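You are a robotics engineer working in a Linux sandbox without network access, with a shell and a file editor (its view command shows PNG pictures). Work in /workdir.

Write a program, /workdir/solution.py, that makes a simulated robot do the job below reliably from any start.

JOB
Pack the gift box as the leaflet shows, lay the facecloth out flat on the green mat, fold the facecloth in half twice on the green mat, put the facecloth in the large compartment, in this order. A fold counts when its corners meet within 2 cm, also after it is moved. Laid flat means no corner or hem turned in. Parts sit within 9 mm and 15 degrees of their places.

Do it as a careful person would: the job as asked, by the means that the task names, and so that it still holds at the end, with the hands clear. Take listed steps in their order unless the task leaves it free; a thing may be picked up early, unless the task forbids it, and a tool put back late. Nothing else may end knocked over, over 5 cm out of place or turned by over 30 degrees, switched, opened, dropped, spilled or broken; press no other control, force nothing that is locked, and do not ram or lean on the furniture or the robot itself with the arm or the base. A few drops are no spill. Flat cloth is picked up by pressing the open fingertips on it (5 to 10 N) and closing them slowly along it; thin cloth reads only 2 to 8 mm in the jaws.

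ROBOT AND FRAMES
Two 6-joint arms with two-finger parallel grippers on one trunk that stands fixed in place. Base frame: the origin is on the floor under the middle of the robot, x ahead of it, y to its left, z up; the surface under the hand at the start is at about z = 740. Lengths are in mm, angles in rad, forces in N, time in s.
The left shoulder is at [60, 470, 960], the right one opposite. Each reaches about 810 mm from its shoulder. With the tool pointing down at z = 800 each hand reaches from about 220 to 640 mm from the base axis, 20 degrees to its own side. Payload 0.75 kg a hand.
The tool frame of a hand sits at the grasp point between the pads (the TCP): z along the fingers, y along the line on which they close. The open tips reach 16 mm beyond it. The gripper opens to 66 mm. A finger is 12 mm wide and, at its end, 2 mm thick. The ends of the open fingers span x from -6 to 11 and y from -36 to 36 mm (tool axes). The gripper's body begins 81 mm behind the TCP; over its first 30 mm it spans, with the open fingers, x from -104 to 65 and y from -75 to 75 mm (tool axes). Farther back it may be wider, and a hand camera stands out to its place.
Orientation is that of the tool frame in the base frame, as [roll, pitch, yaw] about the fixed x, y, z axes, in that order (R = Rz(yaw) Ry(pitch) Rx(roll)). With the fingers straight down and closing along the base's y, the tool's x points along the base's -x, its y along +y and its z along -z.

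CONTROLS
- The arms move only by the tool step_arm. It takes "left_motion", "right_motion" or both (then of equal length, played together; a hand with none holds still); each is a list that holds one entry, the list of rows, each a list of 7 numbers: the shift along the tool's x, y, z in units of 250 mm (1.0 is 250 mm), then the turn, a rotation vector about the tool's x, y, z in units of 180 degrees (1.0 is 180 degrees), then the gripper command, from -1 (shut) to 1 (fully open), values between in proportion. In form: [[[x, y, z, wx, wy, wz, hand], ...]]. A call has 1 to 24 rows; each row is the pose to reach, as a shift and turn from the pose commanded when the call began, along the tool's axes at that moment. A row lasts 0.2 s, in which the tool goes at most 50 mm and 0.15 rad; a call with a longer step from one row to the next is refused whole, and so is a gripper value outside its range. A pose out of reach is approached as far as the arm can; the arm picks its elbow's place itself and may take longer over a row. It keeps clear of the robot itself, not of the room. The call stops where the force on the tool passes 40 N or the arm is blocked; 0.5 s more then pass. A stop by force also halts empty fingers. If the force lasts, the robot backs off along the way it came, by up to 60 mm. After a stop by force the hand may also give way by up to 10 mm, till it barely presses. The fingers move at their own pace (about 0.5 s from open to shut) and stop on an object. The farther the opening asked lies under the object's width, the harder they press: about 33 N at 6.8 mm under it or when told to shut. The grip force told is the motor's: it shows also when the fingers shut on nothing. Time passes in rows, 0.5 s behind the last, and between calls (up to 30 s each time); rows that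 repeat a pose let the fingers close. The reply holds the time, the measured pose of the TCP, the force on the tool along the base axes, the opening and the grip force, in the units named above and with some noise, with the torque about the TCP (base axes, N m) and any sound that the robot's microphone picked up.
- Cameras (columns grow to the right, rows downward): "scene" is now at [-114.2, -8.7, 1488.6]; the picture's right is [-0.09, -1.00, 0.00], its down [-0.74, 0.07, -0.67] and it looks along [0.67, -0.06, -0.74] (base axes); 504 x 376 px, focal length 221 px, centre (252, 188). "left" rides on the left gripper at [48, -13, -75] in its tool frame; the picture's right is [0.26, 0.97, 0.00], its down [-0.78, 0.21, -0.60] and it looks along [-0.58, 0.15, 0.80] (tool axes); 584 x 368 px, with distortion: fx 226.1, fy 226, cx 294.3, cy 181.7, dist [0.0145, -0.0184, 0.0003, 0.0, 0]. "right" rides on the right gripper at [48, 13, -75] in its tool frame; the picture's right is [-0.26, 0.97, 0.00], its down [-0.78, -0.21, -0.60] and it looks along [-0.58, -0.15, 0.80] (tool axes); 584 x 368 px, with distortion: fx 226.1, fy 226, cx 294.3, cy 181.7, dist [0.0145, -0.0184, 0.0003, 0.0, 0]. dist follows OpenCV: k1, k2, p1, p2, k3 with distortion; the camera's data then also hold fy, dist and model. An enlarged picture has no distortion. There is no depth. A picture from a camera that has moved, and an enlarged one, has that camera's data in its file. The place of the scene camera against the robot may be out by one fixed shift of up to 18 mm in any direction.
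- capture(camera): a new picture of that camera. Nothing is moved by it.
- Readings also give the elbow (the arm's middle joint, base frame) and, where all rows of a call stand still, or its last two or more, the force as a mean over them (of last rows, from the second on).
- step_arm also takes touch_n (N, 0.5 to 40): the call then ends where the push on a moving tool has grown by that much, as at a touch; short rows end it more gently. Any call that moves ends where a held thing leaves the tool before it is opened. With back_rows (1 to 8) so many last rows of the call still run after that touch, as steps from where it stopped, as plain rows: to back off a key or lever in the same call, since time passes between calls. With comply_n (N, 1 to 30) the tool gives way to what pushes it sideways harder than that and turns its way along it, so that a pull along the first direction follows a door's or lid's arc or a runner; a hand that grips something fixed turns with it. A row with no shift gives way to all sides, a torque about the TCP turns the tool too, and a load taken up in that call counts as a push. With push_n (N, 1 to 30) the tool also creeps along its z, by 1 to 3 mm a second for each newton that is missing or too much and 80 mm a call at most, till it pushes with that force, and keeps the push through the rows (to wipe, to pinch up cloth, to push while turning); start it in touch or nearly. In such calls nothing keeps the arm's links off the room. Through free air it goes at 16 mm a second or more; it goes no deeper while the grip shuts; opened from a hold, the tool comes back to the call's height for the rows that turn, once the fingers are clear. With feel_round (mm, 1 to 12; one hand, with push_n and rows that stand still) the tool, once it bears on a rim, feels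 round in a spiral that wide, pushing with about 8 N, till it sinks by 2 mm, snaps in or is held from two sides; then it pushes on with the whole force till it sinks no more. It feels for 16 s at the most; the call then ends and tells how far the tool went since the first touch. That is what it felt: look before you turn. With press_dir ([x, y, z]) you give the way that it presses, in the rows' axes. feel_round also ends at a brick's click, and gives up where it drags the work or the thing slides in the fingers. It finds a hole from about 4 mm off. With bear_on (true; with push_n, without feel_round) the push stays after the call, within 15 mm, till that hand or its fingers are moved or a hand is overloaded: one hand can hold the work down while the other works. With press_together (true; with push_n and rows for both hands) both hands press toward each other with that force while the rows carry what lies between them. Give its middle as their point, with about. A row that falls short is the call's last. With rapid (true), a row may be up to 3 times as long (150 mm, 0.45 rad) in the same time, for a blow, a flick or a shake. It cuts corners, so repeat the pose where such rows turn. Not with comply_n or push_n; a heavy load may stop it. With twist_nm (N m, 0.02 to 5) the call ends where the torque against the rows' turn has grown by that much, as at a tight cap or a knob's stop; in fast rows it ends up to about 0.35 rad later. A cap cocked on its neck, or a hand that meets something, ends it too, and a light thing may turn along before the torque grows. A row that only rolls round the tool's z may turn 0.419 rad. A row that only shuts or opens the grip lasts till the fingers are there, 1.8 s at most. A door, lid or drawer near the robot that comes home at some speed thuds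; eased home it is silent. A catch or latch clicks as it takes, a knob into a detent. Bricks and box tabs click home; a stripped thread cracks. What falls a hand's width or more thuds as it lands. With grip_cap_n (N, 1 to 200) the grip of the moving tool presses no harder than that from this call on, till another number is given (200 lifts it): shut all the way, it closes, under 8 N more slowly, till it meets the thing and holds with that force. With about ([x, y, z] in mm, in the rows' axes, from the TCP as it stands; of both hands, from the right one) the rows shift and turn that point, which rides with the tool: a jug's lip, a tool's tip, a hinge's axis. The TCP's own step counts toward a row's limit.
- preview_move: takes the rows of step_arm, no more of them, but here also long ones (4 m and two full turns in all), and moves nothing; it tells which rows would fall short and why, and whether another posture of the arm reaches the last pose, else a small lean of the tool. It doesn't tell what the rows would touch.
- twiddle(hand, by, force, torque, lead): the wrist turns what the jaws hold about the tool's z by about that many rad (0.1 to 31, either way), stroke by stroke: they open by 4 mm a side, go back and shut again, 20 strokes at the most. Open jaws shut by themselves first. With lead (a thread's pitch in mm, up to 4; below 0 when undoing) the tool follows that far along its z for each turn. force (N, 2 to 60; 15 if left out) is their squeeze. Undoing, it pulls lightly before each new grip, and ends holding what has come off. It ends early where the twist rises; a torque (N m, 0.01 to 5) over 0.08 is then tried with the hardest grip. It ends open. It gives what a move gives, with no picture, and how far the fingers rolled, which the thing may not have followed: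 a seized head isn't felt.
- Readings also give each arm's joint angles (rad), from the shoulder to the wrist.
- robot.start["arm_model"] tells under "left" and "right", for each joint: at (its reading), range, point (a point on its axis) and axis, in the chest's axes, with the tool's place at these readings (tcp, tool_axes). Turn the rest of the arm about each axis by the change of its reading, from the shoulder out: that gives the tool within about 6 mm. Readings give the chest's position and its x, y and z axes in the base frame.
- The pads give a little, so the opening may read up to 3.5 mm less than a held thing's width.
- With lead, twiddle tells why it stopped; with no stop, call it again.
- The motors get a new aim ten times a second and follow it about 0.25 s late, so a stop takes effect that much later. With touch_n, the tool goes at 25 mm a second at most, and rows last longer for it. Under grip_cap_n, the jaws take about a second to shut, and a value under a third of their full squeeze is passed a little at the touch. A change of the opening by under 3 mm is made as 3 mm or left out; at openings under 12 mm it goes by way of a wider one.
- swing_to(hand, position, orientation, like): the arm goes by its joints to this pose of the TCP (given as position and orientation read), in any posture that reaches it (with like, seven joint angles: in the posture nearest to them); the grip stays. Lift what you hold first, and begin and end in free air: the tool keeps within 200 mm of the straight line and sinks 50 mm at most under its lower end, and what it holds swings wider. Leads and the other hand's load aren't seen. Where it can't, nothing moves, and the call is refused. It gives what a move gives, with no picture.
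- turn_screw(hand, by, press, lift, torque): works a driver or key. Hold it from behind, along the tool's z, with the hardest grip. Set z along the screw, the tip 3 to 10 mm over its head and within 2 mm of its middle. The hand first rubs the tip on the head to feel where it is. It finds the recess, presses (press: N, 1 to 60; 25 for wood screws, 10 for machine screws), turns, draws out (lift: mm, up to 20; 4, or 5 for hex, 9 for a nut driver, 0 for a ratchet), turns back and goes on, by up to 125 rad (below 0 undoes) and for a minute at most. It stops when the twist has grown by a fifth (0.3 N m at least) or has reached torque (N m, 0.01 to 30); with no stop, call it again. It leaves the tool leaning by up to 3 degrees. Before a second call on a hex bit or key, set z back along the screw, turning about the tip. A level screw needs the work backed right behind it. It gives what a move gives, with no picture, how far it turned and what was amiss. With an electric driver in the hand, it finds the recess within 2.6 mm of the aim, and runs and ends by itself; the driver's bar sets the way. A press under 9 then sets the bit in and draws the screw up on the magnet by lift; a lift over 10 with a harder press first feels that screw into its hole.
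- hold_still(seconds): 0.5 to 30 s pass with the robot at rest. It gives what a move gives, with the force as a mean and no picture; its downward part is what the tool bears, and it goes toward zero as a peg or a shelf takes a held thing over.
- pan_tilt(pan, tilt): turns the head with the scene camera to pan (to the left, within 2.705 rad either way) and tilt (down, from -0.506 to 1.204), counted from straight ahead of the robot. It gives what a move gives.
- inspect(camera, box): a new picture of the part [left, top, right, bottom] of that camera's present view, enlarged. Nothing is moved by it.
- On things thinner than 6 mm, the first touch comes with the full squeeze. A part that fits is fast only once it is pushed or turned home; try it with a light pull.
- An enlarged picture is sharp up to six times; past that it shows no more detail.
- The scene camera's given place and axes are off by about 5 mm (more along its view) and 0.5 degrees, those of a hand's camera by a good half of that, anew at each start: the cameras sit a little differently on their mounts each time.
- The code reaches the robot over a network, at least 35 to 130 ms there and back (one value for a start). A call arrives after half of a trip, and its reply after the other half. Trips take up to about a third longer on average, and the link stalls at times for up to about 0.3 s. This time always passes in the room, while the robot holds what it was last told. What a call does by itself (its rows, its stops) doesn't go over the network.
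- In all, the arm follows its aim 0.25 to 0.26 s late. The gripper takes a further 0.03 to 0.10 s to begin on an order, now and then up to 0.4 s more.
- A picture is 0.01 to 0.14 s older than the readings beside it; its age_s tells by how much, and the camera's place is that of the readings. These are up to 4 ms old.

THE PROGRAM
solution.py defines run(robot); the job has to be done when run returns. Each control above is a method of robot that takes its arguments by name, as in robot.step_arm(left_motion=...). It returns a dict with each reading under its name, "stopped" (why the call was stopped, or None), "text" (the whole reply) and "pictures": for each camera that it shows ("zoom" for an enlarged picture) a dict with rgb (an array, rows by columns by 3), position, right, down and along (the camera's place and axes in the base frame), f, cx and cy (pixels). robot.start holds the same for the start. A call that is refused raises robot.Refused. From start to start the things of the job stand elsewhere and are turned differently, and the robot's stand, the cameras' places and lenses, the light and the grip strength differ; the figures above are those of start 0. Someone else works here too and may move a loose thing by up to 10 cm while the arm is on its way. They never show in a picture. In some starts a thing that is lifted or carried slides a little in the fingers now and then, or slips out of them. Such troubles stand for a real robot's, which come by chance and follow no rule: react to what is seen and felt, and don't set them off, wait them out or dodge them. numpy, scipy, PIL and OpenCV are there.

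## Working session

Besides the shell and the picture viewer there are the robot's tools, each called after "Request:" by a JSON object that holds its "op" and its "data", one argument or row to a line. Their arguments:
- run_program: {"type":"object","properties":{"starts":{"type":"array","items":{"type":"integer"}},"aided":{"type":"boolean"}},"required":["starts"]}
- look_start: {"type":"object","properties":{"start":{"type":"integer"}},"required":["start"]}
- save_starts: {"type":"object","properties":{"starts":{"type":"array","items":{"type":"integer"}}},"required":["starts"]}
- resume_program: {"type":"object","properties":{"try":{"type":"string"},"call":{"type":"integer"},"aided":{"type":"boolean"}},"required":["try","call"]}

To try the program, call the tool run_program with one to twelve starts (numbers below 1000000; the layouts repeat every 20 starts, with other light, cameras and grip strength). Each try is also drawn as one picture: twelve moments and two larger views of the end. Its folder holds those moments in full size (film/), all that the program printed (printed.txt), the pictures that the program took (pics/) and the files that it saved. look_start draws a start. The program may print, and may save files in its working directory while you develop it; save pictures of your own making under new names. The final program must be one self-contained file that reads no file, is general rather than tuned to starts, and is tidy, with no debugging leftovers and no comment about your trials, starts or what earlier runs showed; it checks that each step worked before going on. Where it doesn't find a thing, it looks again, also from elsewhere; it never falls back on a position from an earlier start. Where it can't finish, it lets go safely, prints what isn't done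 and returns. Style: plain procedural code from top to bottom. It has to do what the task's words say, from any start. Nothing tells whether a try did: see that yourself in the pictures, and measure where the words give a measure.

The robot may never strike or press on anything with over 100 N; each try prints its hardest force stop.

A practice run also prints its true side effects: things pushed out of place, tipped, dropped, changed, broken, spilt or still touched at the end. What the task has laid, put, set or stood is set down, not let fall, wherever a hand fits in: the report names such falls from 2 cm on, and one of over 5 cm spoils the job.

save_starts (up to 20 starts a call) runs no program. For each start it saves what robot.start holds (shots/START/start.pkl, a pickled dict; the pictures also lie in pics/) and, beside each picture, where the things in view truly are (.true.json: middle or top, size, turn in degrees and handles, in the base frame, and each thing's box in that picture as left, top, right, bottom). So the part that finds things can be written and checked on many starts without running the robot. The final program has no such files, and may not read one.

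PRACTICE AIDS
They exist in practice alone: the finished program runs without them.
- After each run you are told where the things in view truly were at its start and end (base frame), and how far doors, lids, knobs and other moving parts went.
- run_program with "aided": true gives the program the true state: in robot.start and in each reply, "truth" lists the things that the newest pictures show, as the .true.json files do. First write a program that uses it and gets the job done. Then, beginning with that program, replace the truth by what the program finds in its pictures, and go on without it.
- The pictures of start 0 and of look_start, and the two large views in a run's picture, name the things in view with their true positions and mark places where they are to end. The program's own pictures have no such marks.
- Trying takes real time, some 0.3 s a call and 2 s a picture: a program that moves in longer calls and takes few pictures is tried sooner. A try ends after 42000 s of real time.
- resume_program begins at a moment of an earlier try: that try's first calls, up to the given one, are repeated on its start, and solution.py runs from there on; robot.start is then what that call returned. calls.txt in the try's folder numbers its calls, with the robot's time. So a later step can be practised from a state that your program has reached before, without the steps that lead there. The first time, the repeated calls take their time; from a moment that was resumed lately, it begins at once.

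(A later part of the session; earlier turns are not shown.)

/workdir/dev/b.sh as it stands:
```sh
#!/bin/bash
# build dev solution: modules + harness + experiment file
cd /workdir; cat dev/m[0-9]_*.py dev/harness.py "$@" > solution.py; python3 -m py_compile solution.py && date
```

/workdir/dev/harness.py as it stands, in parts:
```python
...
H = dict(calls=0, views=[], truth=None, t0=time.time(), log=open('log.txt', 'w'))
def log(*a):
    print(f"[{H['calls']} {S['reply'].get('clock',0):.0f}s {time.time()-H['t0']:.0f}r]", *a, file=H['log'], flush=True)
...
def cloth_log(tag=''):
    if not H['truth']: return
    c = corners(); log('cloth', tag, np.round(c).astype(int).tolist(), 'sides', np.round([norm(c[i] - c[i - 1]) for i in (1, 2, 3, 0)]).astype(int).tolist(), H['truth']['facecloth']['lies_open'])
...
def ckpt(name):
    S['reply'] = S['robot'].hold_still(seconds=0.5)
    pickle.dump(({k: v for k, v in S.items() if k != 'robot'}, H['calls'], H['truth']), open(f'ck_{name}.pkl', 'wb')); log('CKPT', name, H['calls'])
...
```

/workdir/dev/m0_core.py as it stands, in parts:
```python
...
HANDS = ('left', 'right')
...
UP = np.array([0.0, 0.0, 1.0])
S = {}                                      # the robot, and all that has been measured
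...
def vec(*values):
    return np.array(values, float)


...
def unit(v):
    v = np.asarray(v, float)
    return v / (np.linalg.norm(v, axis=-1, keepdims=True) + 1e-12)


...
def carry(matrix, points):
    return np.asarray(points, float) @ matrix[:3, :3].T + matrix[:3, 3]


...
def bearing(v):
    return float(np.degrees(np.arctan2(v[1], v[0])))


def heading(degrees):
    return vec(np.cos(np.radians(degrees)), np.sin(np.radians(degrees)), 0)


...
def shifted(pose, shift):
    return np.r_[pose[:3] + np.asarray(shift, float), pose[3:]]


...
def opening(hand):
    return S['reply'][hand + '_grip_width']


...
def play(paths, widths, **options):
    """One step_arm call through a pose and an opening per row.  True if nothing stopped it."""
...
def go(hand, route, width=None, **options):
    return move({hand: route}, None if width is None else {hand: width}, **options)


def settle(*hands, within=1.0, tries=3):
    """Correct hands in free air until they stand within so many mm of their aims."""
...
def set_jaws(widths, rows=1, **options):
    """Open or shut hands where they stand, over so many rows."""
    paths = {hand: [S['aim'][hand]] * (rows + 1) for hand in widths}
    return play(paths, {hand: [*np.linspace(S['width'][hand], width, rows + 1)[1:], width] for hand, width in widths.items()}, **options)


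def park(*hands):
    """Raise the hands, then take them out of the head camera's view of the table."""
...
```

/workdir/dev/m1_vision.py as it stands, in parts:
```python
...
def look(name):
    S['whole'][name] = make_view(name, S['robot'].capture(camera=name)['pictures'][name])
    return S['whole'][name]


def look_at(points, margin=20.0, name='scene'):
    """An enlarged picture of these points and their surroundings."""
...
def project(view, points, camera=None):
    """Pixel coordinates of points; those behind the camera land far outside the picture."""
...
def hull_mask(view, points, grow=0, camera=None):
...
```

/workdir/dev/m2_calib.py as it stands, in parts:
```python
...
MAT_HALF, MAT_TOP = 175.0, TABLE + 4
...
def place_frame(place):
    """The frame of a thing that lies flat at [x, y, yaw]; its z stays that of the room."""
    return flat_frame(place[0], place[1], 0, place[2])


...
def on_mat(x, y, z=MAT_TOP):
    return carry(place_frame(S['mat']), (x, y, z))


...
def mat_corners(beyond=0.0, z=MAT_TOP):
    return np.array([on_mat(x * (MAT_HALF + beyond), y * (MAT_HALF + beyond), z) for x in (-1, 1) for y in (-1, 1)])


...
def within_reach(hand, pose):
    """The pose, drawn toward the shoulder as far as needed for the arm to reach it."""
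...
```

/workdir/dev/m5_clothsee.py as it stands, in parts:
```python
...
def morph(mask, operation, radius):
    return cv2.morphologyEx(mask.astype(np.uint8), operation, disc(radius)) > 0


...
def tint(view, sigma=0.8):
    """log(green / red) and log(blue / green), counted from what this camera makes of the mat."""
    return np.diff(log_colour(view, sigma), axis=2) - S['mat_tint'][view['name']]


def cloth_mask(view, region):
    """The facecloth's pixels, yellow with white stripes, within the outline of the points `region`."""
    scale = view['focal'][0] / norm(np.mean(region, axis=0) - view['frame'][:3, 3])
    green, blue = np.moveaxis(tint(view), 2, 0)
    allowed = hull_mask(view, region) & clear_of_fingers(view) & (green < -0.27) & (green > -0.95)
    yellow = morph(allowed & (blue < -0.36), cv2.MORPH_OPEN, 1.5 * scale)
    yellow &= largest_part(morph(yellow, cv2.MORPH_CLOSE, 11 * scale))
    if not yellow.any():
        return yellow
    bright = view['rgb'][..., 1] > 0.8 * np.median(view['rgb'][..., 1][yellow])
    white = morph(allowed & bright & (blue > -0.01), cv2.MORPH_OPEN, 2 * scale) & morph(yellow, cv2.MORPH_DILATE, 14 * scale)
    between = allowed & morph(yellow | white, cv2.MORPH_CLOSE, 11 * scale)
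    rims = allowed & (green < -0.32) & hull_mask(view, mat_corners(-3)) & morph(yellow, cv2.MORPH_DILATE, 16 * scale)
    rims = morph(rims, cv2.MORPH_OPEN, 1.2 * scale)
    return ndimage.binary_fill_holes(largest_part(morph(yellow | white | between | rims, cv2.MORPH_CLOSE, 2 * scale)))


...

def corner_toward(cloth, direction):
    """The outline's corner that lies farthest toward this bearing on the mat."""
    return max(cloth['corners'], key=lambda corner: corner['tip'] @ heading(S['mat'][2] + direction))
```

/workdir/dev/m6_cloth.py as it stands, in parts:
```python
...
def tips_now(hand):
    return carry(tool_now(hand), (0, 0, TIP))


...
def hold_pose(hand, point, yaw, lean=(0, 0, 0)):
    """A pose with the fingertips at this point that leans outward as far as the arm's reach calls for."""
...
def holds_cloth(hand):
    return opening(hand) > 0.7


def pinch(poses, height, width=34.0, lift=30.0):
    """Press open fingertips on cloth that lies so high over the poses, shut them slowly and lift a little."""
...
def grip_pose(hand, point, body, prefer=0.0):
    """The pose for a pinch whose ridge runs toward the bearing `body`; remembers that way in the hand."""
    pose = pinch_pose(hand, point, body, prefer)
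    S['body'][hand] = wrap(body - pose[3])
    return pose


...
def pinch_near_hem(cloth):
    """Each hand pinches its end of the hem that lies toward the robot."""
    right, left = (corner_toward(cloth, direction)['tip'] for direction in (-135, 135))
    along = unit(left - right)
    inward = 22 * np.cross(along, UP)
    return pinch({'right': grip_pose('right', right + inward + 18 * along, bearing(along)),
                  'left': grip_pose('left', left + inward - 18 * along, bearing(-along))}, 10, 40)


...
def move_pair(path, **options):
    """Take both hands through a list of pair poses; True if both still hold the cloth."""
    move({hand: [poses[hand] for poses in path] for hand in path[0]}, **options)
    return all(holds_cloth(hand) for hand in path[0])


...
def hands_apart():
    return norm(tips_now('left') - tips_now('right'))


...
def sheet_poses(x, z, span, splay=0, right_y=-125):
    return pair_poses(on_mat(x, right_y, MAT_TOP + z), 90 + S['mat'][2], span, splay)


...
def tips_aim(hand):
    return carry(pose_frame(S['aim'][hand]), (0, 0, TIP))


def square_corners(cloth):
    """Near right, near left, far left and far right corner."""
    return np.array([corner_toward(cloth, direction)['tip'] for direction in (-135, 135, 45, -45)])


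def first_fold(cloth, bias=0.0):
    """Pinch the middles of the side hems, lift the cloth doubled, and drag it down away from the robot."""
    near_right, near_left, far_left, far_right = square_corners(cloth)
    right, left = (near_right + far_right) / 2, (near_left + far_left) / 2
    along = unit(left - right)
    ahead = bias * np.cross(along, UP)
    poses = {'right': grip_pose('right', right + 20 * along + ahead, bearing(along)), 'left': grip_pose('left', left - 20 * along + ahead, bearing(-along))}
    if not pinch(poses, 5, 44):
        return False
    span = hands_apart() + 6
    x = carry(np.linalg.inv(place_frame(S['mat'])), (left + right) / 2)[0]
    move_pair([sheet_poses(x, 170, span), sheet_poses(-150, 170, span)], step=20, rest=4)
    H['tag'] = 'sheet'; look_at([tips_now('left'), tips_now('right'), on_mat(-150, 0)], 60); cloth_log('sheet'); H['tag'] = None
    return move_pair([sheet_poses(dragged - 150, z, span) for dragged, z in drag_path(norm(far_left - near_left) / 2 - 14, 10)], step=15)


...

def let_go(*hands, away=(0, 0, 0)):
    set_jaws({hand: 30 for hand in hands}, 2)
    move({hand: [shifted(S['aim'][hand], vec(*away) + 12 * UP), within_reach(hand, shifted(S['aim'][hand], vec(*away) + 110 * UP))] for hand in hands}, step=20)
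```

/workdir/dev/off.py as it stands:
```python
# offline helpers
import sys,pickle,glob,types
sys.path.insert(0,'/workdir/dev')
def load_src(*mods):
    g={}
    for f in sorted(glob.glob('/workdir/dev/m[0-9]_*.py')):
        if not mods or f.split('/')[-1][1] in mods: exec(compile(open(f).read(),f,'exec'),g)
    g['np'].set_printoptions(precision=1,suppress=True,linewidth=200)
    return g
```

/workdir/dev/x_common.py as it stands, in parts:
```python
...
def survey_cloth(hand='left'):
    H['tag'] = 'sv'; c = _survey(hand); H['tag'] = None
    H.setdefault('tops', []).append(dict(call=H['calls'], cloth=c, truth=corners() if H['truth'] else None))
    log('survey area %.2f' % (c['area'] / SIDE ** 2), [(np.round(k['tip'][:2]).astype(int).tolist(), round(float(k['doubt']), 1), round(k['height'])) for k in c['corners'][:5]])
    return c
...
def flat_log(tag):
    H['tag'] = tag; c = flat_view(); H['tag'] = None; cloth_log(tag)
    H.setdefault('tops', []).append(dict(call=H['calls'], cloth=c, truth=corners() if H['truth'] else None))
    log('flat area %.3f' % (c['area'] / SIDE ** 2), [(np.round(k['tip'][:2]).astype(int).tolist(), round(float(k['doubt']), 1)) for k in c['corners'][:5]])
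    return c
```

View /workdir/v/a.png

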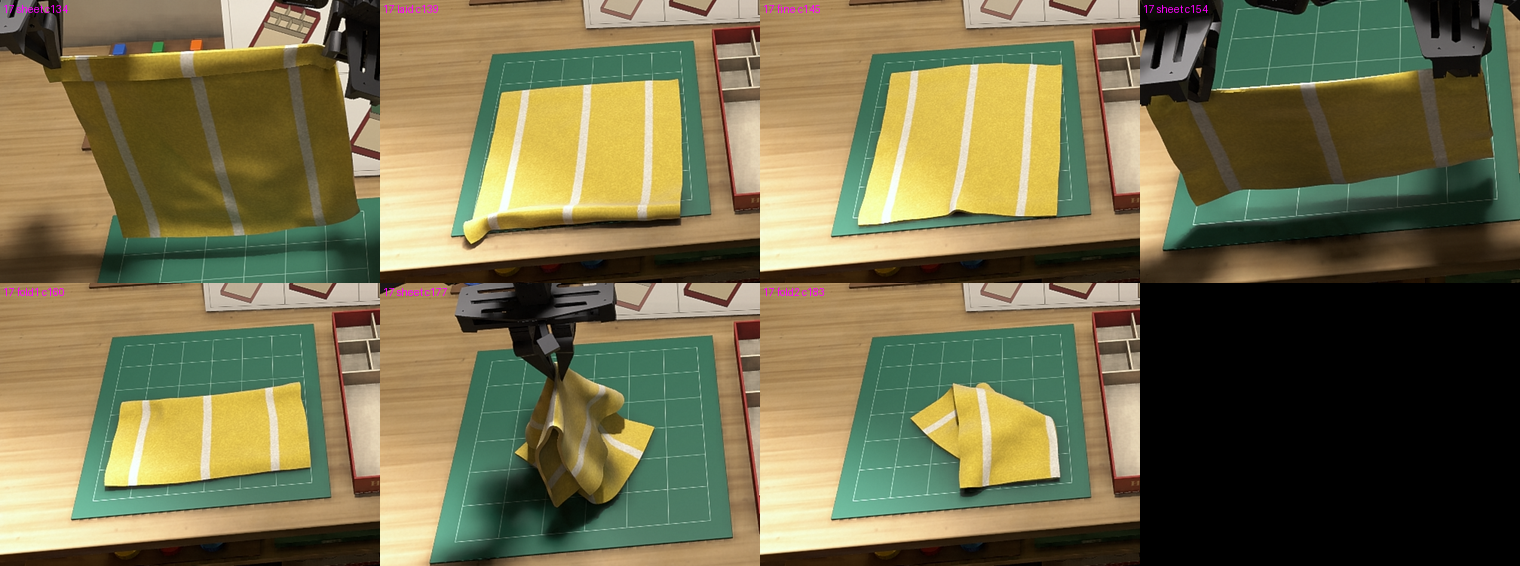

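View /workdir/start0/pics/000_scene.png

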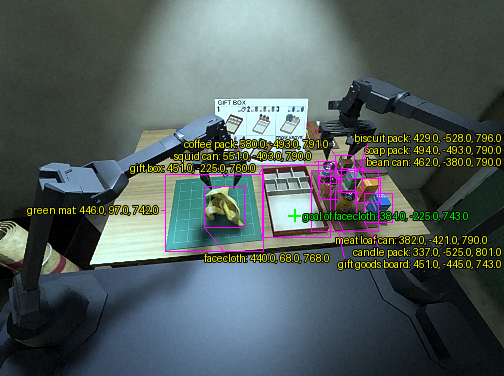

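```bash
cd /workdir/dev && cat drawtop.py && cat > t16.py <<'E'
from off import *
g=load_src(); globals().update(g)
from PIL import Image
D=pickle.load(open('/workdir/runs/017_start17/data.pkl','rb')); S.update(D['S'])
outs=[]
for v in D['views']:
    if v['tag'] in('fine','fold1'):
        view=v['view']; region=np.r_[mat_corners(60), mat_corners(60, MAT_TOP + 30)]
        m=cloth_mask(view,region); im=view['rgb'].copy()
        im[m^morph(m,cv2.MORPH_ERODE,1)]=(255,0,255)
        print(im.shape, S['mat_tint']['scene'], S['mat'], S['box'])
        outs.append(im)
        if v['tag']=='fine':
            p=project(view,vec(350,262,747)).astype(int); print(view['rgb'][p[1],p[0]], tint(view)[p[1],p[0]])
            p=project(view,vec(450,100,747)).astype(int); print(view['rgb'][p[1],p[0]], tint(view)[p[1],p[0]])
Image.fromarray(np.hstack(outs)).save('/workdir/v/a.png')
E
rm -f ../v/a.png; python3 t16.py
```

```text
def draw_top(cloth, cs, centre, truth=None, half=240, label=''):
    centre=np.round(centre); G=level_grid((centre[0]+half,centre[0]-half),(centre[1]+half,centre[1]-half),0,-1.5)
    h=top_values(cloth,'height',G); m=top_values(cloth,'mask',G)>0.5
    im=cv2.applyColorMap(np.clip(20+h*6,0,255).astype(np.uint8),cv2.COLORMAP_TURBO)[...,::-1].copy(); im[~m]=255
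    P=lambda p:(int(round((centre[1]+half-p[1])/1.5)),int(round((centre[0]+half-p[0])/1.5)))
    cv2.polylines(im,[np.array([P(on_mat(x,y)) for x,y in((-175,-175),(-175,175),(175,175),(175,-175))])],True,(0,160,0))
    for c in cs:
        cv2.line(im,P(c['tip']),P(c['tip']+20*c['inward']),(0,0,0)); cv2.putText(im,f"{c['doubt']:.1f}/{c['height']:.0f}",P(c['tip']-14*c['inward']+(0,25,0)),0,0.36,(0,0,0))
    if truth is not None:
        for t in truth: cv2.circle(im,P(t),3,(255,0,255),1)
    cv2.putText(im,label,(2,12),0,0.4,(0,0,0))
    return im
def tint_from(D):
    S['mat_tint']={}
    for e in D['views']:
        v=e['view']
        if v['name'] in S['mat_tint'] or e['call']<8: continue
        F=np.diff(log_colour(v),axis=2); m=hull_mask(v,np.array([on_mat(x,y) for x in(-165,165) for y in (-165,165)]))&clear_of_fingers(v)
        if m.sum()>2000: F=F[m]; S['mat_tint'][v['name']]=np.median(F[F[:,0]>np.percentile(F[:,0],40)],0)
(376, 504, 3) [ 0.5 -0.2] [506.9 135.4  -0.1] [ 500.9 -174.5   -0.2]
[248 255 179] [-0.5 -0.1]
[229 198  83] [-0.7 -0.6]
(376, 504, 3) [ 0.5 -0.2] [506.9 135.4  -0.1] [ 500.9 -174.5   -0.2]
```

View /workdir/v/a.png

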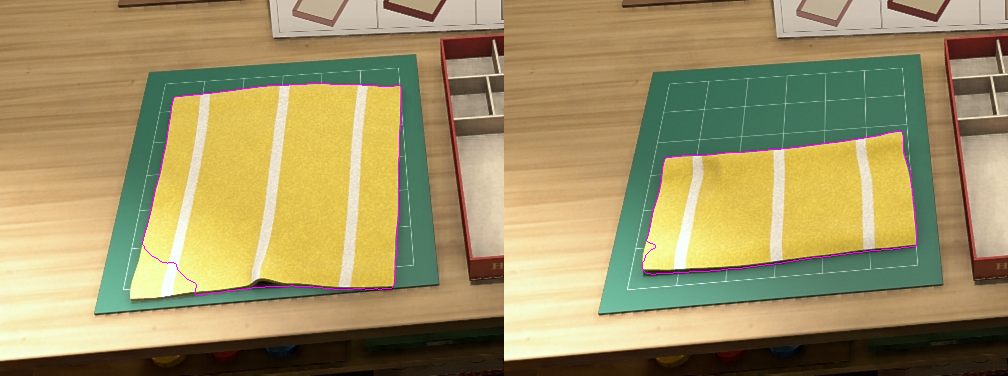

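```bash
cd /workdir && python3 - <<'E'
import re
p='dev/m5_clothsee.py'; s=open(p).read()
s=s.replace("""hull_mask(view, mat_corners(-3)) & morph(yellow, cv2.MORPH_DILATE, 16 * scale)
    rims = morph(rims, cv2.MORPH_OPEN, 1.2 * scale)""","""hull_mask(view, mat_corners(-3)) & (bright | morph(yellow, cv2.MORPH_DILATE, 16 * scale))
    rims = morph(rims, cv2.MORPH_OPEN, 1.2 * scale)""")
s=s[:s.index("def corner_toward")]+'''def corner_toward(cloth, direction):
    """The point of the outline that lies farthest toward this bearing on the mat."""
    way = heading(S['mat'][2] + direction)[:2]
    return np.r_[cloth['outline'][np.argmax(cloth['outline'] @ way)] + way, cloth['floor']]
'''
open(p,'w').write(s)
p='dev/m6_cloth.py'; s=open(p).read()
s=s.replace("corner_toward(cloth, direction)['tip']","corner_toward(cloth, direction)")
a=s.index("def first_fold"); b=s.index("def let_go")
s=s[:a]+'''def first_fold(cloth, bias=-4.0):
    """Pinch the middles of the side hems, lift the cloth doubled, and drag it down away from the robot."""
    near_right, near_left, far_left, far_right = square_corners(cloth)
    right, left = (near_right + far_right) / 2, (near_left + far_left) / 2
    along = unit(left - right)
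    ahead = bias * np.cross(along, UP)
    poses = {'right': grip_pose('right', right + 20 * along + ahead, bearing(along)), 'left': grip_pose('left', left - 20 * along + ahead, bearing(-along))}
    if not pinch(poses, 5, 44):
        return False
    span = hands_apart() + 6
    x = carry(np.linalg.inv(place_frame(S['mat'])), (left + right) / 2)[0]
    move_pair([sheet_poses(x, 170, span, 0, -112), sheet_poses(-165, 150, span, 0, -112)], step=20, rest=4)
    H['tag'] = 'sheet'; look_at([tips_now('left'), tips_now('right'), on_mat(-150, 0)], 60); cloth_log('sheet'); H['tag'] = None
    log('hands', tips_now('right'), tips_now('left'))
    path = [(0, 133), (14, 120), (55, 90), (95, 55), (135, 25), (170, 12), (185, 8)]
    return move_pair([sheet_poses(dragged - 165, z, span, 0, -112) for dragged, z in path], step=15)


def edge_pose(hand, edge, inward, thickness, gather, width, yaw):
    """The pose with one fingertip `gather` in from the cloth's edge and on top of it, the other one on the mat."""
    tilt = np.arcsin(min(0.5, (thickness + 2) / max(width, 1)))
    middle = edge + gather * inward - width / 2 * (np.cos(tilt) * inward - np.sin(tilt) * UP)
    return hold_pose(hand, middle, yaw, np.degrees(tilt) * inward)


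def take_edge(hand, edge, inward, thickness, gather, yaw):
    """Take all layers at an edge: one finger stays on the cloth while the other one pushes the edge up against it."""
    def pose(width, z):
        return shifted(edge_pose(hand, edge, inward, thickness, gather, width, yaw), z * UP)

    width = gather + 12
    go(hand, [within_reach(hand, pose(width, 110)), pose(width, 30)], width, step=40, turn=7.5)
    settle(hand, within=1.5, tries=2)
    go(hand, [pose(width, 6), pose(width, -3)], step=10)
    log('down', tips_now(hand) - tips_aim(hand), S['reply'][hand + '_ft_force'])
    H['tag'] = 'edge'; look_at([edge], 70); look(hand); H['tag'] = None
    for part in (0, 1):
        widths = [w for w in np.arange(width - 4, 9, -4) if (w > 30) != part] + [0] * part
        play({hand: [pose(max(w, 12), -3) for w in widths]}, {hand: widths})
        log('gather', tips_now(hand) - tips_aim(hand), S['reply'][hand + '_ft_force'], opening(hand), S['reply'][hand + '_finger_force'])
        H['tag'] = 'edge'; look(hand); H['tag'] = None
    go(hand, pose(12, 25), 0, step=10)
    log('lifted', opening(hand), S['reply'][hand + '_finger_force'])
    H['tag'] = 'edge'; look_at([edge], 90); cloth_log('edge'); H['tag'] = None
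    return holds_cloth(hand)


def second_fold(cloth, gather=36.0):
    """Take both layers at the strip's left end and turn that half over like a page."""
    near_right, near_left, far_left, far_right = square_corners(cloth)
    start, end = (near + 58 * unit(far - near) for near, far in ((near_left, far_left), (near_right, far_right)))
    way = unit(end - start)
    yaw = bearing(way) + 90
    if not take_edge('left', start, way, 7, gather, yaw):
        return False
    start, end = start + gather * way, end - gather * way
    path = [hold_pose('left', start + share * (end - start) + z * UP, yaw, lean * way)
            for share, z, lean in ((0.25, 55, 15), (0.5, 78, 0), (0.8, 55, -15), (1, 24, -25))]
    go('left', path[:2], step=12)
    H['tag'] = 'turn'; look_at(square_corners(cloth), 50); cloth_log('turn'); H['tag'] = None
    go('left', path[2:], step=12)
    H['tag'] = 'turn'; look_at(square_corners(cloth), 50); cloth_log('turn'); H['tag'] = None
    log('end', S['aim']['left'], tips_now('left') - tips_aim('left'))
    held = holds_cloth('left')
    go('left', shifted(S['aim']['left'], 25 * way), 50, step=6)
    go('left', [shifted(S['aim']['left'], 15 * way + 40 * UP), within_reach('left', shifted(S['aim']['left'], 110 * UP))], step=20)
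    return held


'''+s[b:]
open(p,'w').write(s)
E
cat > dev/x8.py <<'E'
def experiment(resumed):
    cloth = flat_log('before'); log(square_corners(cloth))
    if 'fine' in resumed:
        log('fold', first_fold(cloth), tips_now('right'), tips_now('left')); let_go(*HANDS); park(*HANDS); cloth = flat_log('fold1'); ckpt('fold1')
    log('fold2', second_fold(cloth), tips_now('left')); park('left'); flat_log('fold2'); cloth = survey_cloth(); ckpt('fold2')
E
cd dev; rm -f ../v/a.png; python3 t16.py; cd ..; dev/b.sh dev/x_common.py dev/x8.py
```

```text
(376, 504, 3) [ 0.5 -0.2] [506.9 135.4  -0.1] [ 500.9 -174.5   -0.2]
[248 255 179] [-0.5 -0.1]
[229 198  83] [-0.7 -0.6]
(376, 504, 3) [ 0.5 -0.2] [506.9 135.4  -0.1] [ 500.9 -174.5   -0.2]
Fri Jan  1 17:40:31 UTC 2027
```

Request:
{"op": "resume_program", "data": {
  "try": "017_start17",
  "call": 146,
  "aided": true
}}

```text
start 17: the program ran to its end; ended at 314 s after 46 calls; force stops 0; side effects: none; picture: runs/018_start17/film.png
truly, at the start (base frame, mm): gift box middle [501.0, -175.0, 760.0], turned -90.0 degrees; squid can middle [601.0, -353.0, 790.0], turned -120.0 degrees; meat loaf can middle [413.0, -326.0, 790.0], turned -175.0 degrees; bean can middle [501.0, -353.0, 790.0], turned -40.0 degrees; soap pack middle [544.0, -443.0, 790.0], turned -87.0 degrees; candle pack middle [401.0, -529.0, 795.0], turned 180.0 degrees; coffee pack middle [630.0, -443.0, 791.0], turned -88.0 degrees; biscuit pack middle [399.0, -448.0, 796.0], turned 136.0 degrees; facecloth middle [462.0, 153.0, 766.0], its own corners [[450.0, 223.0, 762.0], [496.0, 162.0, 746.0], [515.0, 209.0, 756.0], [335.0, 94.0, 753.0]], 23% lying open; green mat top [506.0, 135.0, 744.0], turned -90.0 degrees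; large compartment top [434.0, -175.0, 743.0], turned -90.0 degrees; gift goods board middle [501.0, -395.0, 743.0], turned -90.0 degrees; green mat middle [506.0, 135.0, 742.0], turned -90.0 degrees
truly, at the end (base frame, mm): gift box middle [501.0, -175.0, 760.0], turned -90.0 degrees; squid can middle [601.0, -353.0, 790.0], turned -120.0 degrees; meat loaf can middle [413.0, -326.0, 790.0], turned -175.0 degrees; bean can middle [501.0, -353.0, 790.0], turned -40.0 degrees; soap pack middle [544.0, -443.0, 790.0], turned -87.0 degrees; candle pack middle [401.0, -529.0, 795.0], turned 180.0 degrees; coffee pack middle [630.0, -443.0, 791.0], turned -88.0 degrees; biscuit pack middle [399.0, -448.0, 796.0], turned 136.0 degrees; facecloth middle [457.0, 92.0, 755.0], its own corners [[417.0, -7.0, 747.0], [405.0, -5.0, 748.0], [403.0, 9.0, 756.0], [364.0, 184.0, 747.0]], 33% lying open; green mat top [506.0, 135.0, 744.0], turned -90.0 degrees; large compartment top [434.0, -175.0, 743.0], turned -90.0 degrees; green mat middle [506.0, 135.0, 742.0], turned -90.0 degrees
```

```bash
cd /workdir && cat runs/018_start17/log.txt | cut -c1-220; rm -f v/a.png; python3 dev/sheet.py 018 'sheet|fold1|edge|turn|fold2' 380 4
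```

```text
[146 247s 126r] resumed /workdir/runs/017_start17/ck_fine.pkl
[147 247s 127r] cloth before [[613, -16, 753], [331, 9, 747], [342, 275, 748], [626, 268, 747]] sides [283, 266, 284, 284] 0.97
[147 247s 127r] flat area 1.062 [([629, 271], 0.7), ([620, -17], 1.1), ([328, 7], 1.1), ([343, 279], 1.8)]
[147 247s 127r] [[331.    8.7 744. ]
 [344.7 275.4 744. ]
 [629.9 269.6 744. ]
 [620.8 -15.7 744. ]]
[151 255s 142r] STOP step_arm stopped in row 2 (left hand): the held thing left the tool; the commanded pose is now the measured one
[152 256s 147r] STOP step_arm stopped in row 3 (left hand): the held thing left the tool; the commanded pose is now the measured one
[153 259s 152r] pinch 3 [(4.2, 15.0, 1.5, 12.1), (3.7, 24.9, 5.0, 5.0)]
[156 265s 172r] cloth sheet [[349, -9, 779], [323, -10, 779], [328, 275, 770], [345, 273, 769]] sides [26, 285, 17, 282] 0.14
[156 265s 172r] hands [339.6  29.5 904.9] [343.  252.2 898.9]
[157 270s 190r] fold True [528.   34.4 770.9] [529.1 249.8 760.4]
[162 280s 202r] cloth fold1 [[417, -6, 747], [407, -6, 749], [403, 279, 755], [410, 275, 747]] sides [10, 285, 11, 281] 0.48
[162 280s 202r] flat area 0.565 [([559, 269], 0.6), ([407, -9], 0.8), ([569, 9], 1.2), ([413, 284], 2.0)]
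[163 281s 203r] CKPT fold1 163
[168 288s 208r] down [-1.3 -0.7  4.7] [-4.4, 3.1, 14.1]
[171 289s 215r] gather [-0.  14.7  4.7] [-11.2, 11.1, 25.9] 33.7 3.3
[173 292s 224r] gather [11.7 10.2  5.5] [-4.7, 7.1, 11.9] 3.5 25.7
[175 293s 228r] lifted 3.1 24.5
[176 293s 229r] cloth edge [[417, -6, 747], [405, -3, 747], [407, 275, 769], [415, 275, 747]] sides [12, 279, 23, 281] 0.45
[178 296s 238r] cloth turn [[417, -6, 747], [405, -3, 748], [402, 120, 829], [415, 275, 747]] sides [12, 147, 176, 281] 0.41
[180 299s 247r] cloth turn [[417, -6, 747], [405, -4, 748], [403, 11, 760], [366, 185, 747]] sides [12, 19, 179, 198] 0.33
[180 299s 247r] end [461.4  32.3 783.3  -0.8  14.   10.4] [-0.5 -2.4  0.5]
[181 299s 250r] TEXT left hand out of reach, approached as far as the arm can: row 3 (row 3: joint 2 at its end (1 is at the shoulder); short by 4.0 mm and 0.0 rad)
[182 302s 254r] fold2 True [450.9  39.3 876.1]
[184 307s 257r] cloth fold2 [[417, -6, 747], [405, -4, 748], [403, 10, 756], [365, 185, 747]] sides [12, 16, 180, 198] 0.33
[184 307s 257r] flat area 0.398 [([363, 185], 0.8), ([404, -7], 1.3), ([569, 9], 1.4), ([410, 226], 3.4), ([540, 150], 3.5)]
[191 313s 263r] survey area 0.35 [([364, 185], 3.1, 11), ([404, -5], 3.2, 17), ([540, 7], 4.6, 16), ([403, 223], 6.0, 21), ([519, 152], 10.3, 24)]
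[192 314s 264r] CKPT fold2 192
[192 314s 264r] end
(1520, 849)
```

View /workdir/v/a.png

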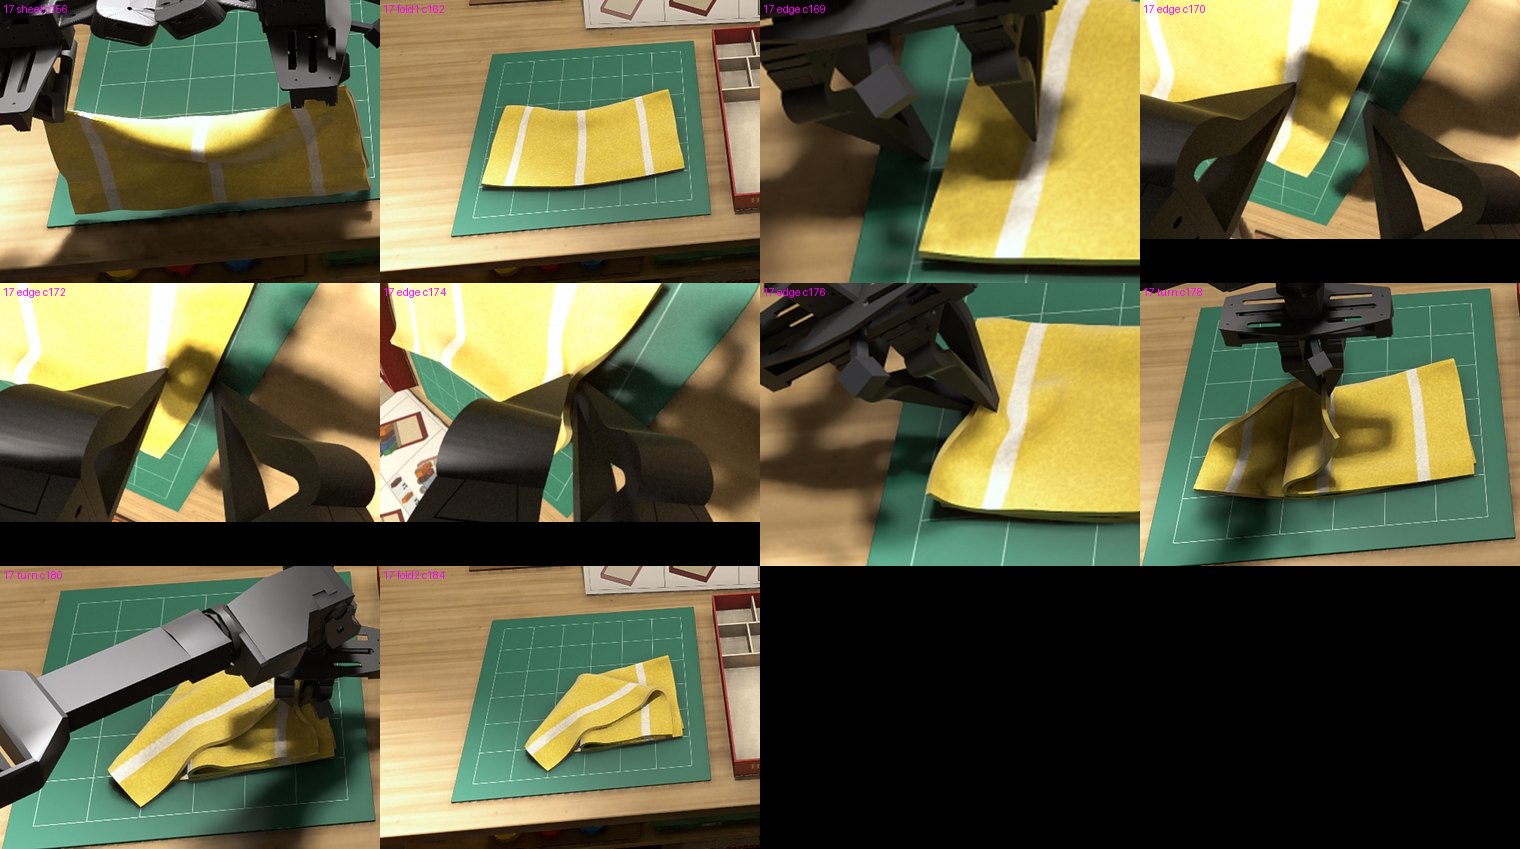

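```bash
cd /workdir
grep -h took runs/012_start*/log.txt | cut -c1-200; rm -f v/a.png; python3 - <<'E'
import pickle,numpy as np
from PIL import Image
D=pickle.load(open('/workdir/runs/018_start17/data.pkl','rb'))
V={v['call']:v['view']['rgb'] for v in D['views']}
def c(k,box,s): 
    a=V[k].astype(float); a=255*(a/255)**0.7
    i=Image.fromarray(a.astype(np.uint8)).crop(box); return i.resize((int(i.width*s),int(i.height*s)),Image.LANCZOS)
print({k:V[k].shape for k in (172,174,178)})
ims=[c(172,(210,70,400,300),2.2),c(174,(210,70,400,300),2.2),c(178,(130,100,340,330),2.2)]
W=Image.new('RGB',(sum(i.width for i in ims),max(i.height for i in ims)));x=0
for i in ims: W.paste(i,(x,0)); x+=i.width
W.save('/workdir/v/a.png')
E
```

```text
[72 120s 180r] took {'left': (2.4, 32.9, [242, 328, 171, 35]), 'right': (2.4, 32.5, [117, 23, 190, 279])}
[73 128s 194r] took {'left': (2.0, 29.9, [276, 322, 129, 55]), 'right': (3.2, 8.3, [55, 24, 210, 250])}
[76 126s 200r] took {'left': (2.3, 33.2, [234, 337, 222, 34]), 'right': (2.7, 33.0, [108, 25, 123, 293])}
[73 114s 181r] took {'left': (4.4, 24.8, [251, 374, 249, 26]), 'right': (2.4, 25.1, [180, 26, 193, 342])}
{172: (368, 584, 3), 174: (368, 584, 3), 178: (376, 504, 3)}
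```

View /workdir/v/a.png

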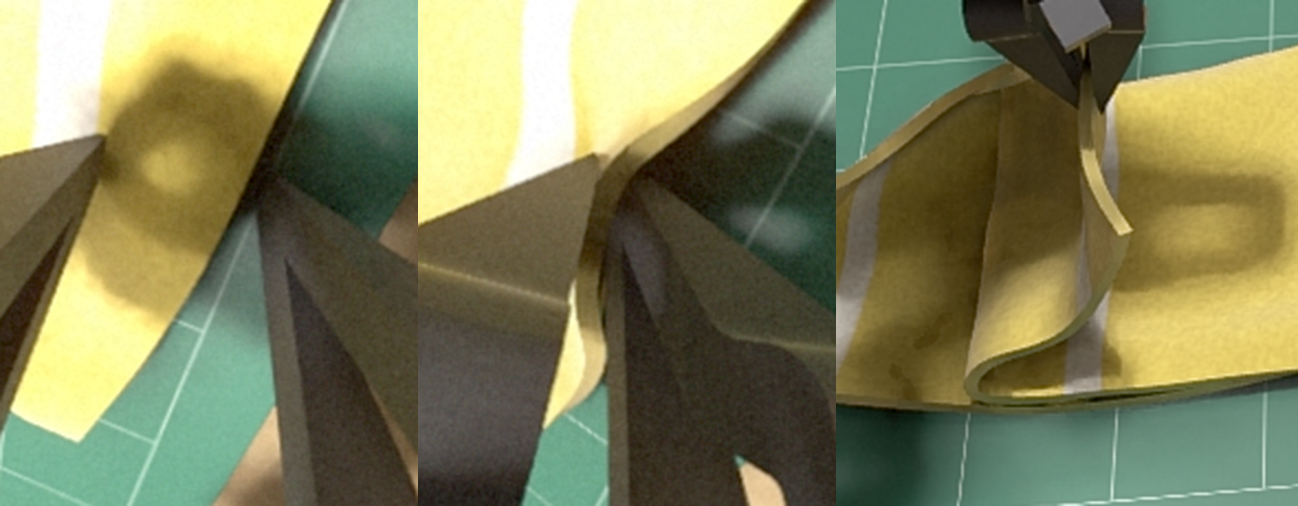

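```bash
cd /workdir && python3 - <<'E'
p='dev/m6_cloth.py'; s=open(p).read()
a=s.index("def edge_pose"); b=s.index("def second_fold")
s=s[:a]+'''def scoop_pose(hand, lower_tip, inward, tilt, width, yaw):
    """The pose that leans by `tilt` toward `inward` and has the lower fingertip at this point."""
    across = np.cos(np.radians(tilt)) * inward + np.sin(np.radians(tilt)) * UP
    return hold_pose(hand, lower_tip + (width / 2 + 2) * across, yaw, tilt * inward)


def take_edge(hand, edge, inward, depth, yaw, tilt=55.0, width=40.0):
    """Slide the lower finger along the mat under all layers of an edge, and shut the upper one on them."""
    def pose(x, z, width=width, tilt=tilt):
        return scoop_pose(hand, edge + x * inward + z * UP, inward, tilt, width, yaw)

    go(hand, [within_reach(hand, pose(-14, 110, tilt=30)), pose(-14, 25)], width, step=40, turn=7.5)
    settle(hand, within=1.5, tries=2)
    go(hand, [pose(-14, 6), pose(-14, -3)], step=8)
    level = (tips_now(hand) - tips_aim(hand))[2] - 3
    log('down', tips_now(hand) - tips_aim(hand), S['reply'][hand + '_ft_force'], S['aim'][hand])
    for x in (0, depth / 2, depth):
        go(hand, pose(x, level - 1.5), step=5)
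        log('slid', tips_now(hand) - tips_aim(hand), S['reply'][hand + '_ft_force'])
        H['tag'] = 'edge'; look(hand); H['tag'] = None
    widths = [*np.arange(width - 6, 9, -6), 0]
    play({hand: [pose(depth, level + 2, max(w, 8), min(tilt, 45 + w / 4)) for w in widths]}, {hand: widths})
    go(hand, pose(depth, 25, 8, min(tilt, 45)), 0, step=10)
    log('lifted', opening(hand), S['reply'][hand + '_finger_force'])
    H['tag'] = 'edge'; look_at([edge], 90); cloth_log('edge'); H['tag'] = None
    return opening(hand) > 4.5


'''+s[b:]
a=s.index("def second_fold"); b=s.index("def let_go")
s=s[:a]+'''def second_fold(cloth, depth=24.0, tilt=55.0):
    """Take both layers at the strip's left end and turn that half over like a page."""
    near_right, near_left, far_left, far_right = square_corners(cloth)
    start, end = (near + 58 * unit(far - near) for near, far in ((near_left, far_left), (near_right, far_right)))
    way = unit(end - start)
    yaw = bearing(way) + 90
    if not take_edge('left', start, way, depth, yaw, tilt):
        return False
    start, end = start + depth * way, end - depth * way
    path = [hold_pose('left', start + share * (end - start) + z * UP, yaw, lean * way)
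            for share, z, lean in ((0.25, 60, 25), (0.5, 88, 0), (0.8, 60, -15), (1, 26, -25))]
    go('left', path[:2], step=12)
    H['tag'] = 'turn'; look_at(square_corners(cloth), 50); cloth_log('turn'); H['tag'] = None
    go('left', path[2:], step=12)
    H['tag'] = 'turn'; look_at(square_corners(cloth), 50); cloth_log('turn'); H['tag'] = None
    log('end', S['aim']['left'], tips_now('left') - tips_aim('left'))
    held = holds_cloth('left')
    go('left', shifted(S['aim']['left'], 20 * way), 50, step=6)
    go('left', [within_reach('left', shifted(S['aim']['left'], 10 * way + 40 * UP)), within_reach('left', shifted(S['aim']['left'], 110 * UP))], step=20)
    return held


'''+s[b:]
open(p,'w').write(s)
E
cat > dev/x8.py <<'E'
def experiment(resumed):
    for tilt in (55, 40):
        cloth = flat_log('before'); log(square_corners(cloth))
        ok = second_fold(cloth, 24, tilt); log('fold2', ok, tips_now('left'))
        if not ok:
            go('left', shifted(S['aim']['left'], (0, 22, -12)), step=10); set_jaws({'left': 30}, 2); go('left', shifted(S['aim']['left'], (0, 40, 20)))
        park('left')
        if ok: break
    flat_log('fold2'); ckpt('fold2')
E
dev/b.sh dev/x_common.py dev/x8.py
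```

```text
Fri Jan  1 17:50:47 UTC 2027
```

Request:
{"op": "resume_program", "data": {
  "try": "018_start17",
  "call": 163,
  "aided": true
}}

```text
start 17: the program ran to its end; ended at 309 s after 22 calls; force stops 0; side effects: none; picture: runs/019_start17/film.png
truly, at the start (base frame, mm): gift box middle [501.0, -175.0, 760.0], turned -90.0 degrees; squid can middle [601.0, -353.0, 790.0], turned -120.0 degrees; meat loaf can middle [413.0, -326.0, 790.0], turned -175.0 degrees; bean can middle [501.0, -353.0, 790.0], turned -40.0 degrees; soap pack middle [544.0, -443.0, 790.0], turned -87.0 degrees; candle pack middle [401.0, -529.0, 795.0], turned 180.0 degrees; coffee pack middle [630.0, -443.0, 791.0], turned -88.0 degrees; biscuit pack middle [399.0, -448.0, 796.0], turned 136.0 degrees; facecloth middle [462.0, 153.0, 766.0], its own corners [[450.0, 223.0, 762.0], [496.0, 162.0, 746.0], [515.0, 209.0, 756.0], [335.0, 94.0, 753.0]], 23% lying open; green mat top [506.0, 135.0, 744.0], turned -90.0 degrees; large compartment top [434.0, -175.0, 743.0], turned -90.0 degrees; gift goods board middle [501.0, -395.0, 743.0], turned -90.0 degrees; green mat middle [506.0, 135.0, 742.0], turned -90.0 degrees
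truly, at the end (base frame, mm): gift box middle [501.0, -175.0, 760.0], turned -90.0 degrees; squid can middle [601.0, -353.0, 790.0], turned -120.0 degrees; meat loaf can middle [413.0, -326.0, 790.0], turned -175.0 degrees; bean can middle [501.0, -353.0, 790.0], turned -40.0 degrees; soap pack middle [544.0, -443.0, 790.0], turned -87.0 degrees; candle pack middle [401.0, -529.0, 795.0], turned 180.0 degrees; coffee pack middle [630.0, -443.0, 791.0], turned -88.0 degrees; biscuit pack middle [399.0, -448.0, 796.0], turned 136.0 degrees; facecloth middle [464.0, 62.0, 758.0], its own corners [[416.0, -7.0, 747.0], [406.0, -6.0, 749.0], [395.0, -11.0, 750.0], [400.0, -2.0, 764.0]], 26% lying open; green mat top [506.0, 135.0, 744.0], turned -90.0 degrees; large compartment top [434.0, -175.0, 743.0], turned -90.0 degrees
```

```bash
cd /workdir && cat runs/019_start17/log.txt | cut -c1-200; rm -f v/a.png; python3 dev/sheet.py 019 'edge|turn|fold2' 380 4
```

```text
[163 281s 104r] resumed /workdir/runs/018_start17/ck_fold1.pkl
[164 281s 104r] cloth before [[417, -6, 747], [407, -6, 749], [403, 279, 755], [410, 275, 747]] sides [10, 285, 11, 281] 0.48
[164 281s 104r] flat area 0.565 [([559, 269], 0.6), ([407, -9], 0.9), ([569, 9], 1.2), ([415, 284], 2.7)]
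[164 281s 104r] [[407.8  -7.  744. ]
 [411.2 282.3 744. ]
 [557.1 268.5 744. ]
 [565.7   9.2 744. ]]
[167 287s 108r] down [2.1 0.3 3.8] [-10.0, 4.5, 12.6] [469.1 291.3 768.2  -0.7  -0.7 -55. ]
[168 288s 110r] slid [ 5.6 11.3  2. ] [-4.3, 7.7, 5.3]
[170 289s 112r] slid [10.6 10.3  2.2] [-4.5, 4.7, 5.6]
[172 290s 117r] slid [6.9 3.3 2.1] [-5.7, 4.8, 6.7]
[175 294s 131r] lifted 6.4 15.7
[176 294s 132r] cloth edge [[417, -6, 747], [405, -3, 748], [401, 283, 770], [417, 277, 747]] sides [12, 287, 29, 283] 0.47
[178 297s 144r] cloth turn [[416, -6, 747], [405, -3, 748], [394, 124, 861], [412, 170, 830]] sides [11, 170, 58, 195] 0.3
[180 300s 157r] cloth turn [[416, -6, 747], [406, -5, 749], [393, -5, 770], [416, 54, 785]] sides [10, 25, 65, 71] 0.24
[180 300s 157r] end [461.3  20.9 785.2  -0.7  16.4   7.2] [-2.6  4.  -4.9]
[182 303s 166r] fold2 True [451.5  18.4 877.8]
[184 308s 170r] cloth fold2 [[416, -6, 747], [406, -5, 749], [395, -10, 750], [400, -1, 764]] sides [10, 12, 17, 24] 0.26
[184 308s 170r] flat area 0.320 [([395, -12], 1.1), ([392, 135], 1.9), ([554, 128], 2.4), ([562, -8], 2.7)]
[185 309s 170r] CKPT fold2 185
[185 309s 170r] end
(1520, 566)
```

View /workdir/v/a.png

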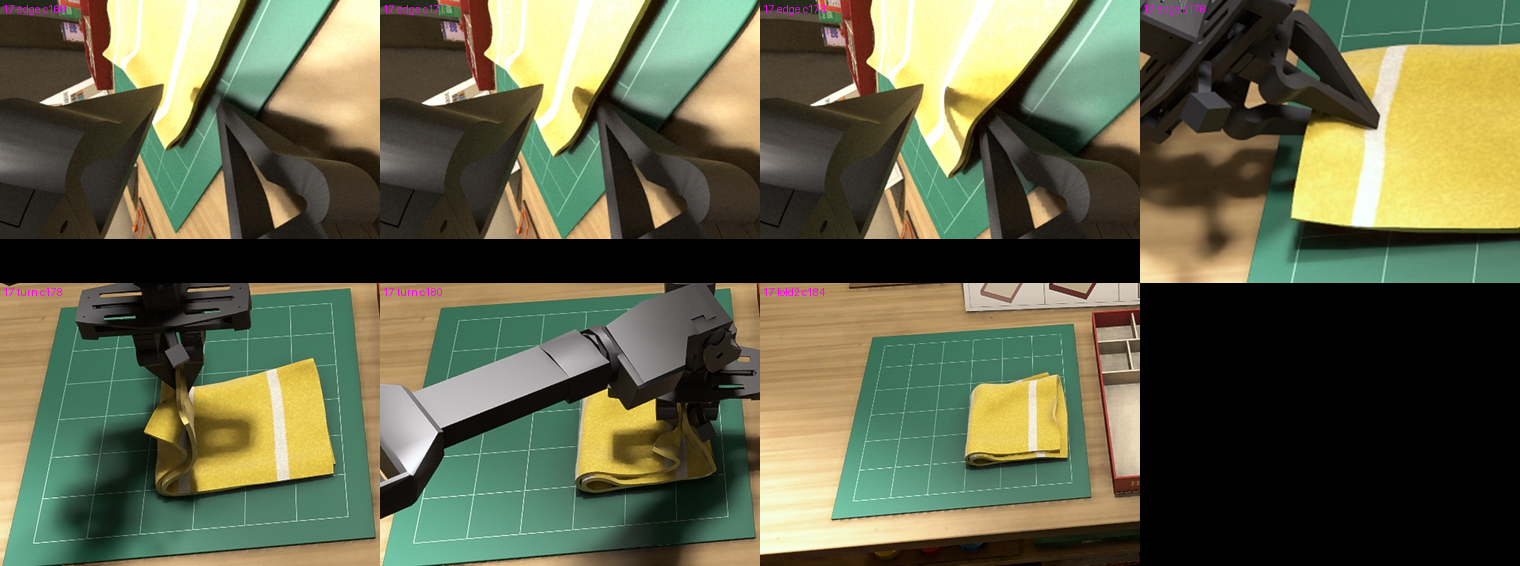

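```bash
cd /workdir
cat > dev/x8.py <<'E'
def experiment(resumed):
    for tilt in (45, 35, 25, 15):
        cloth = flat_log('before')
        near_right, near_left, far_left, far_right = square_corners(cloth)
        start = near_left + 58 * unit(far_left - near_left); way = heading(-90)
        def pose(x, z): return scoop_pose('left', start + x * way + z * UP, way, tilt, 56, 0)
        go('left', [within_reach('left', pose(-14, 110)), pose(-14, 25)], 56, step=40, turn=7.5); settle('left', within=1.5, tries=2)
        go('left', [pose(-14, 6), pose(-14, -3)], step=8)
        level = (tips_now('left') - tips_aim('left'))[2] - 3
        go('left', pose(28, level - 1.5), step=5)
        log(tilt, 'level', level, 'slid', tips_now('left') - tips_aim('left'), S['reply']['left_ft_force'])
        H['tag'] = 'edge'; look('left'); look_at([start], 70); cloth_log('in'); H['tag'] = None
        go('left', pose(-20, 4), step=8); park('left')
E
dev/b.sh dev/x_common.py dev/x8.py
```

```text
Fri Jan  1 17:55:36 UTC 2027
```

Request:
{"op": "resume_program", "data": {
  "try": "018_start17",
  "call": 163,
  "aided": true
}}

```text
start 17: the program ran to its end; ended at 339 s after 38 calls; force stops 0; side effects: none; picture: runs/020_start17/film.png
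truly, at the start (base frame, mm): gift box middle [501.0, -175.0, 760.0], turned -90.0 degrees; squid can middle [601.0, -353.0, 790.0], turned -120.0 degrees; meat loaf can middle [413.0, -326.0, 790.0], turned -175.0 degrees; bean can middle [501.0, -353.0, 790.0], turned -40.0 degrees; soap pack middle [544.0, -443.0, 790.0], turned -87.0 degrees; candle pack middle [401.0, -529.0, 795.0], turned 180.0 degrees; coffee pack middle [630.0, -443.0, 791.0], turned -88.0 degrees; biscuit pack middle [399.0, -448.0, 796.0], turned 136.0 degrees; facecloth middle [462.0, 153.0, 766.0], its own corners [[450.0, 223.0, 762.0], [496.0, 162.0, 746.0], [515.0, 209.0, 756.0], [335.0, 94.0, 753.0]], 23% lying open; green mat top [506.0, 135.0, 744.0], turned -90.0 degrees; large compartment top [434.0, -175.0, 743.0], turned -90.0 degrees; gift goods board middle [501.0, -395.0, 743.0], turned -90.0 degrees; green mat middle [506.0, 135.0, 742.0], turned -90.0 degrees
truly, at the end (base frame, mm): gift box middle [501.0, -175.0, 760.0], turned -90.0 degrees; squid can middle [601.0, -353.0, 790.0], turned -120.0 degrees; meat loaf can middle [413.0, -326.0, 790.0], turned -175.0 degrees; bean can middle [501.0, -353.0, 790.0], turned -40.0 degrees; soap pack middle [544.0, -443.0, 790.0], turned -87.0 degrees; candle pack middle [401.0, -529.0, 795.0], turned 180.0 degrees; coffee pack middle [630.0, -443.0, 791.0], turned -88.0 degrees; biscuit pack middle [399.0, -448.0, 796.0], turned 136.0 degrees; facecloth middle [464.0, 136.0, 752.0], its own corners [[417.0, -7.0, 747.0], [407.0, -7.0, 749.0], [399.0, 279.0, 751.0], [412.0, 275.0, 747.0]], 48% lying open; green mat top [506.0, 135.0, 744.0], turned -90.0 degrees; large compartment top [434.0, -175.0, 743.0], turned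 -90.0 degrees
```

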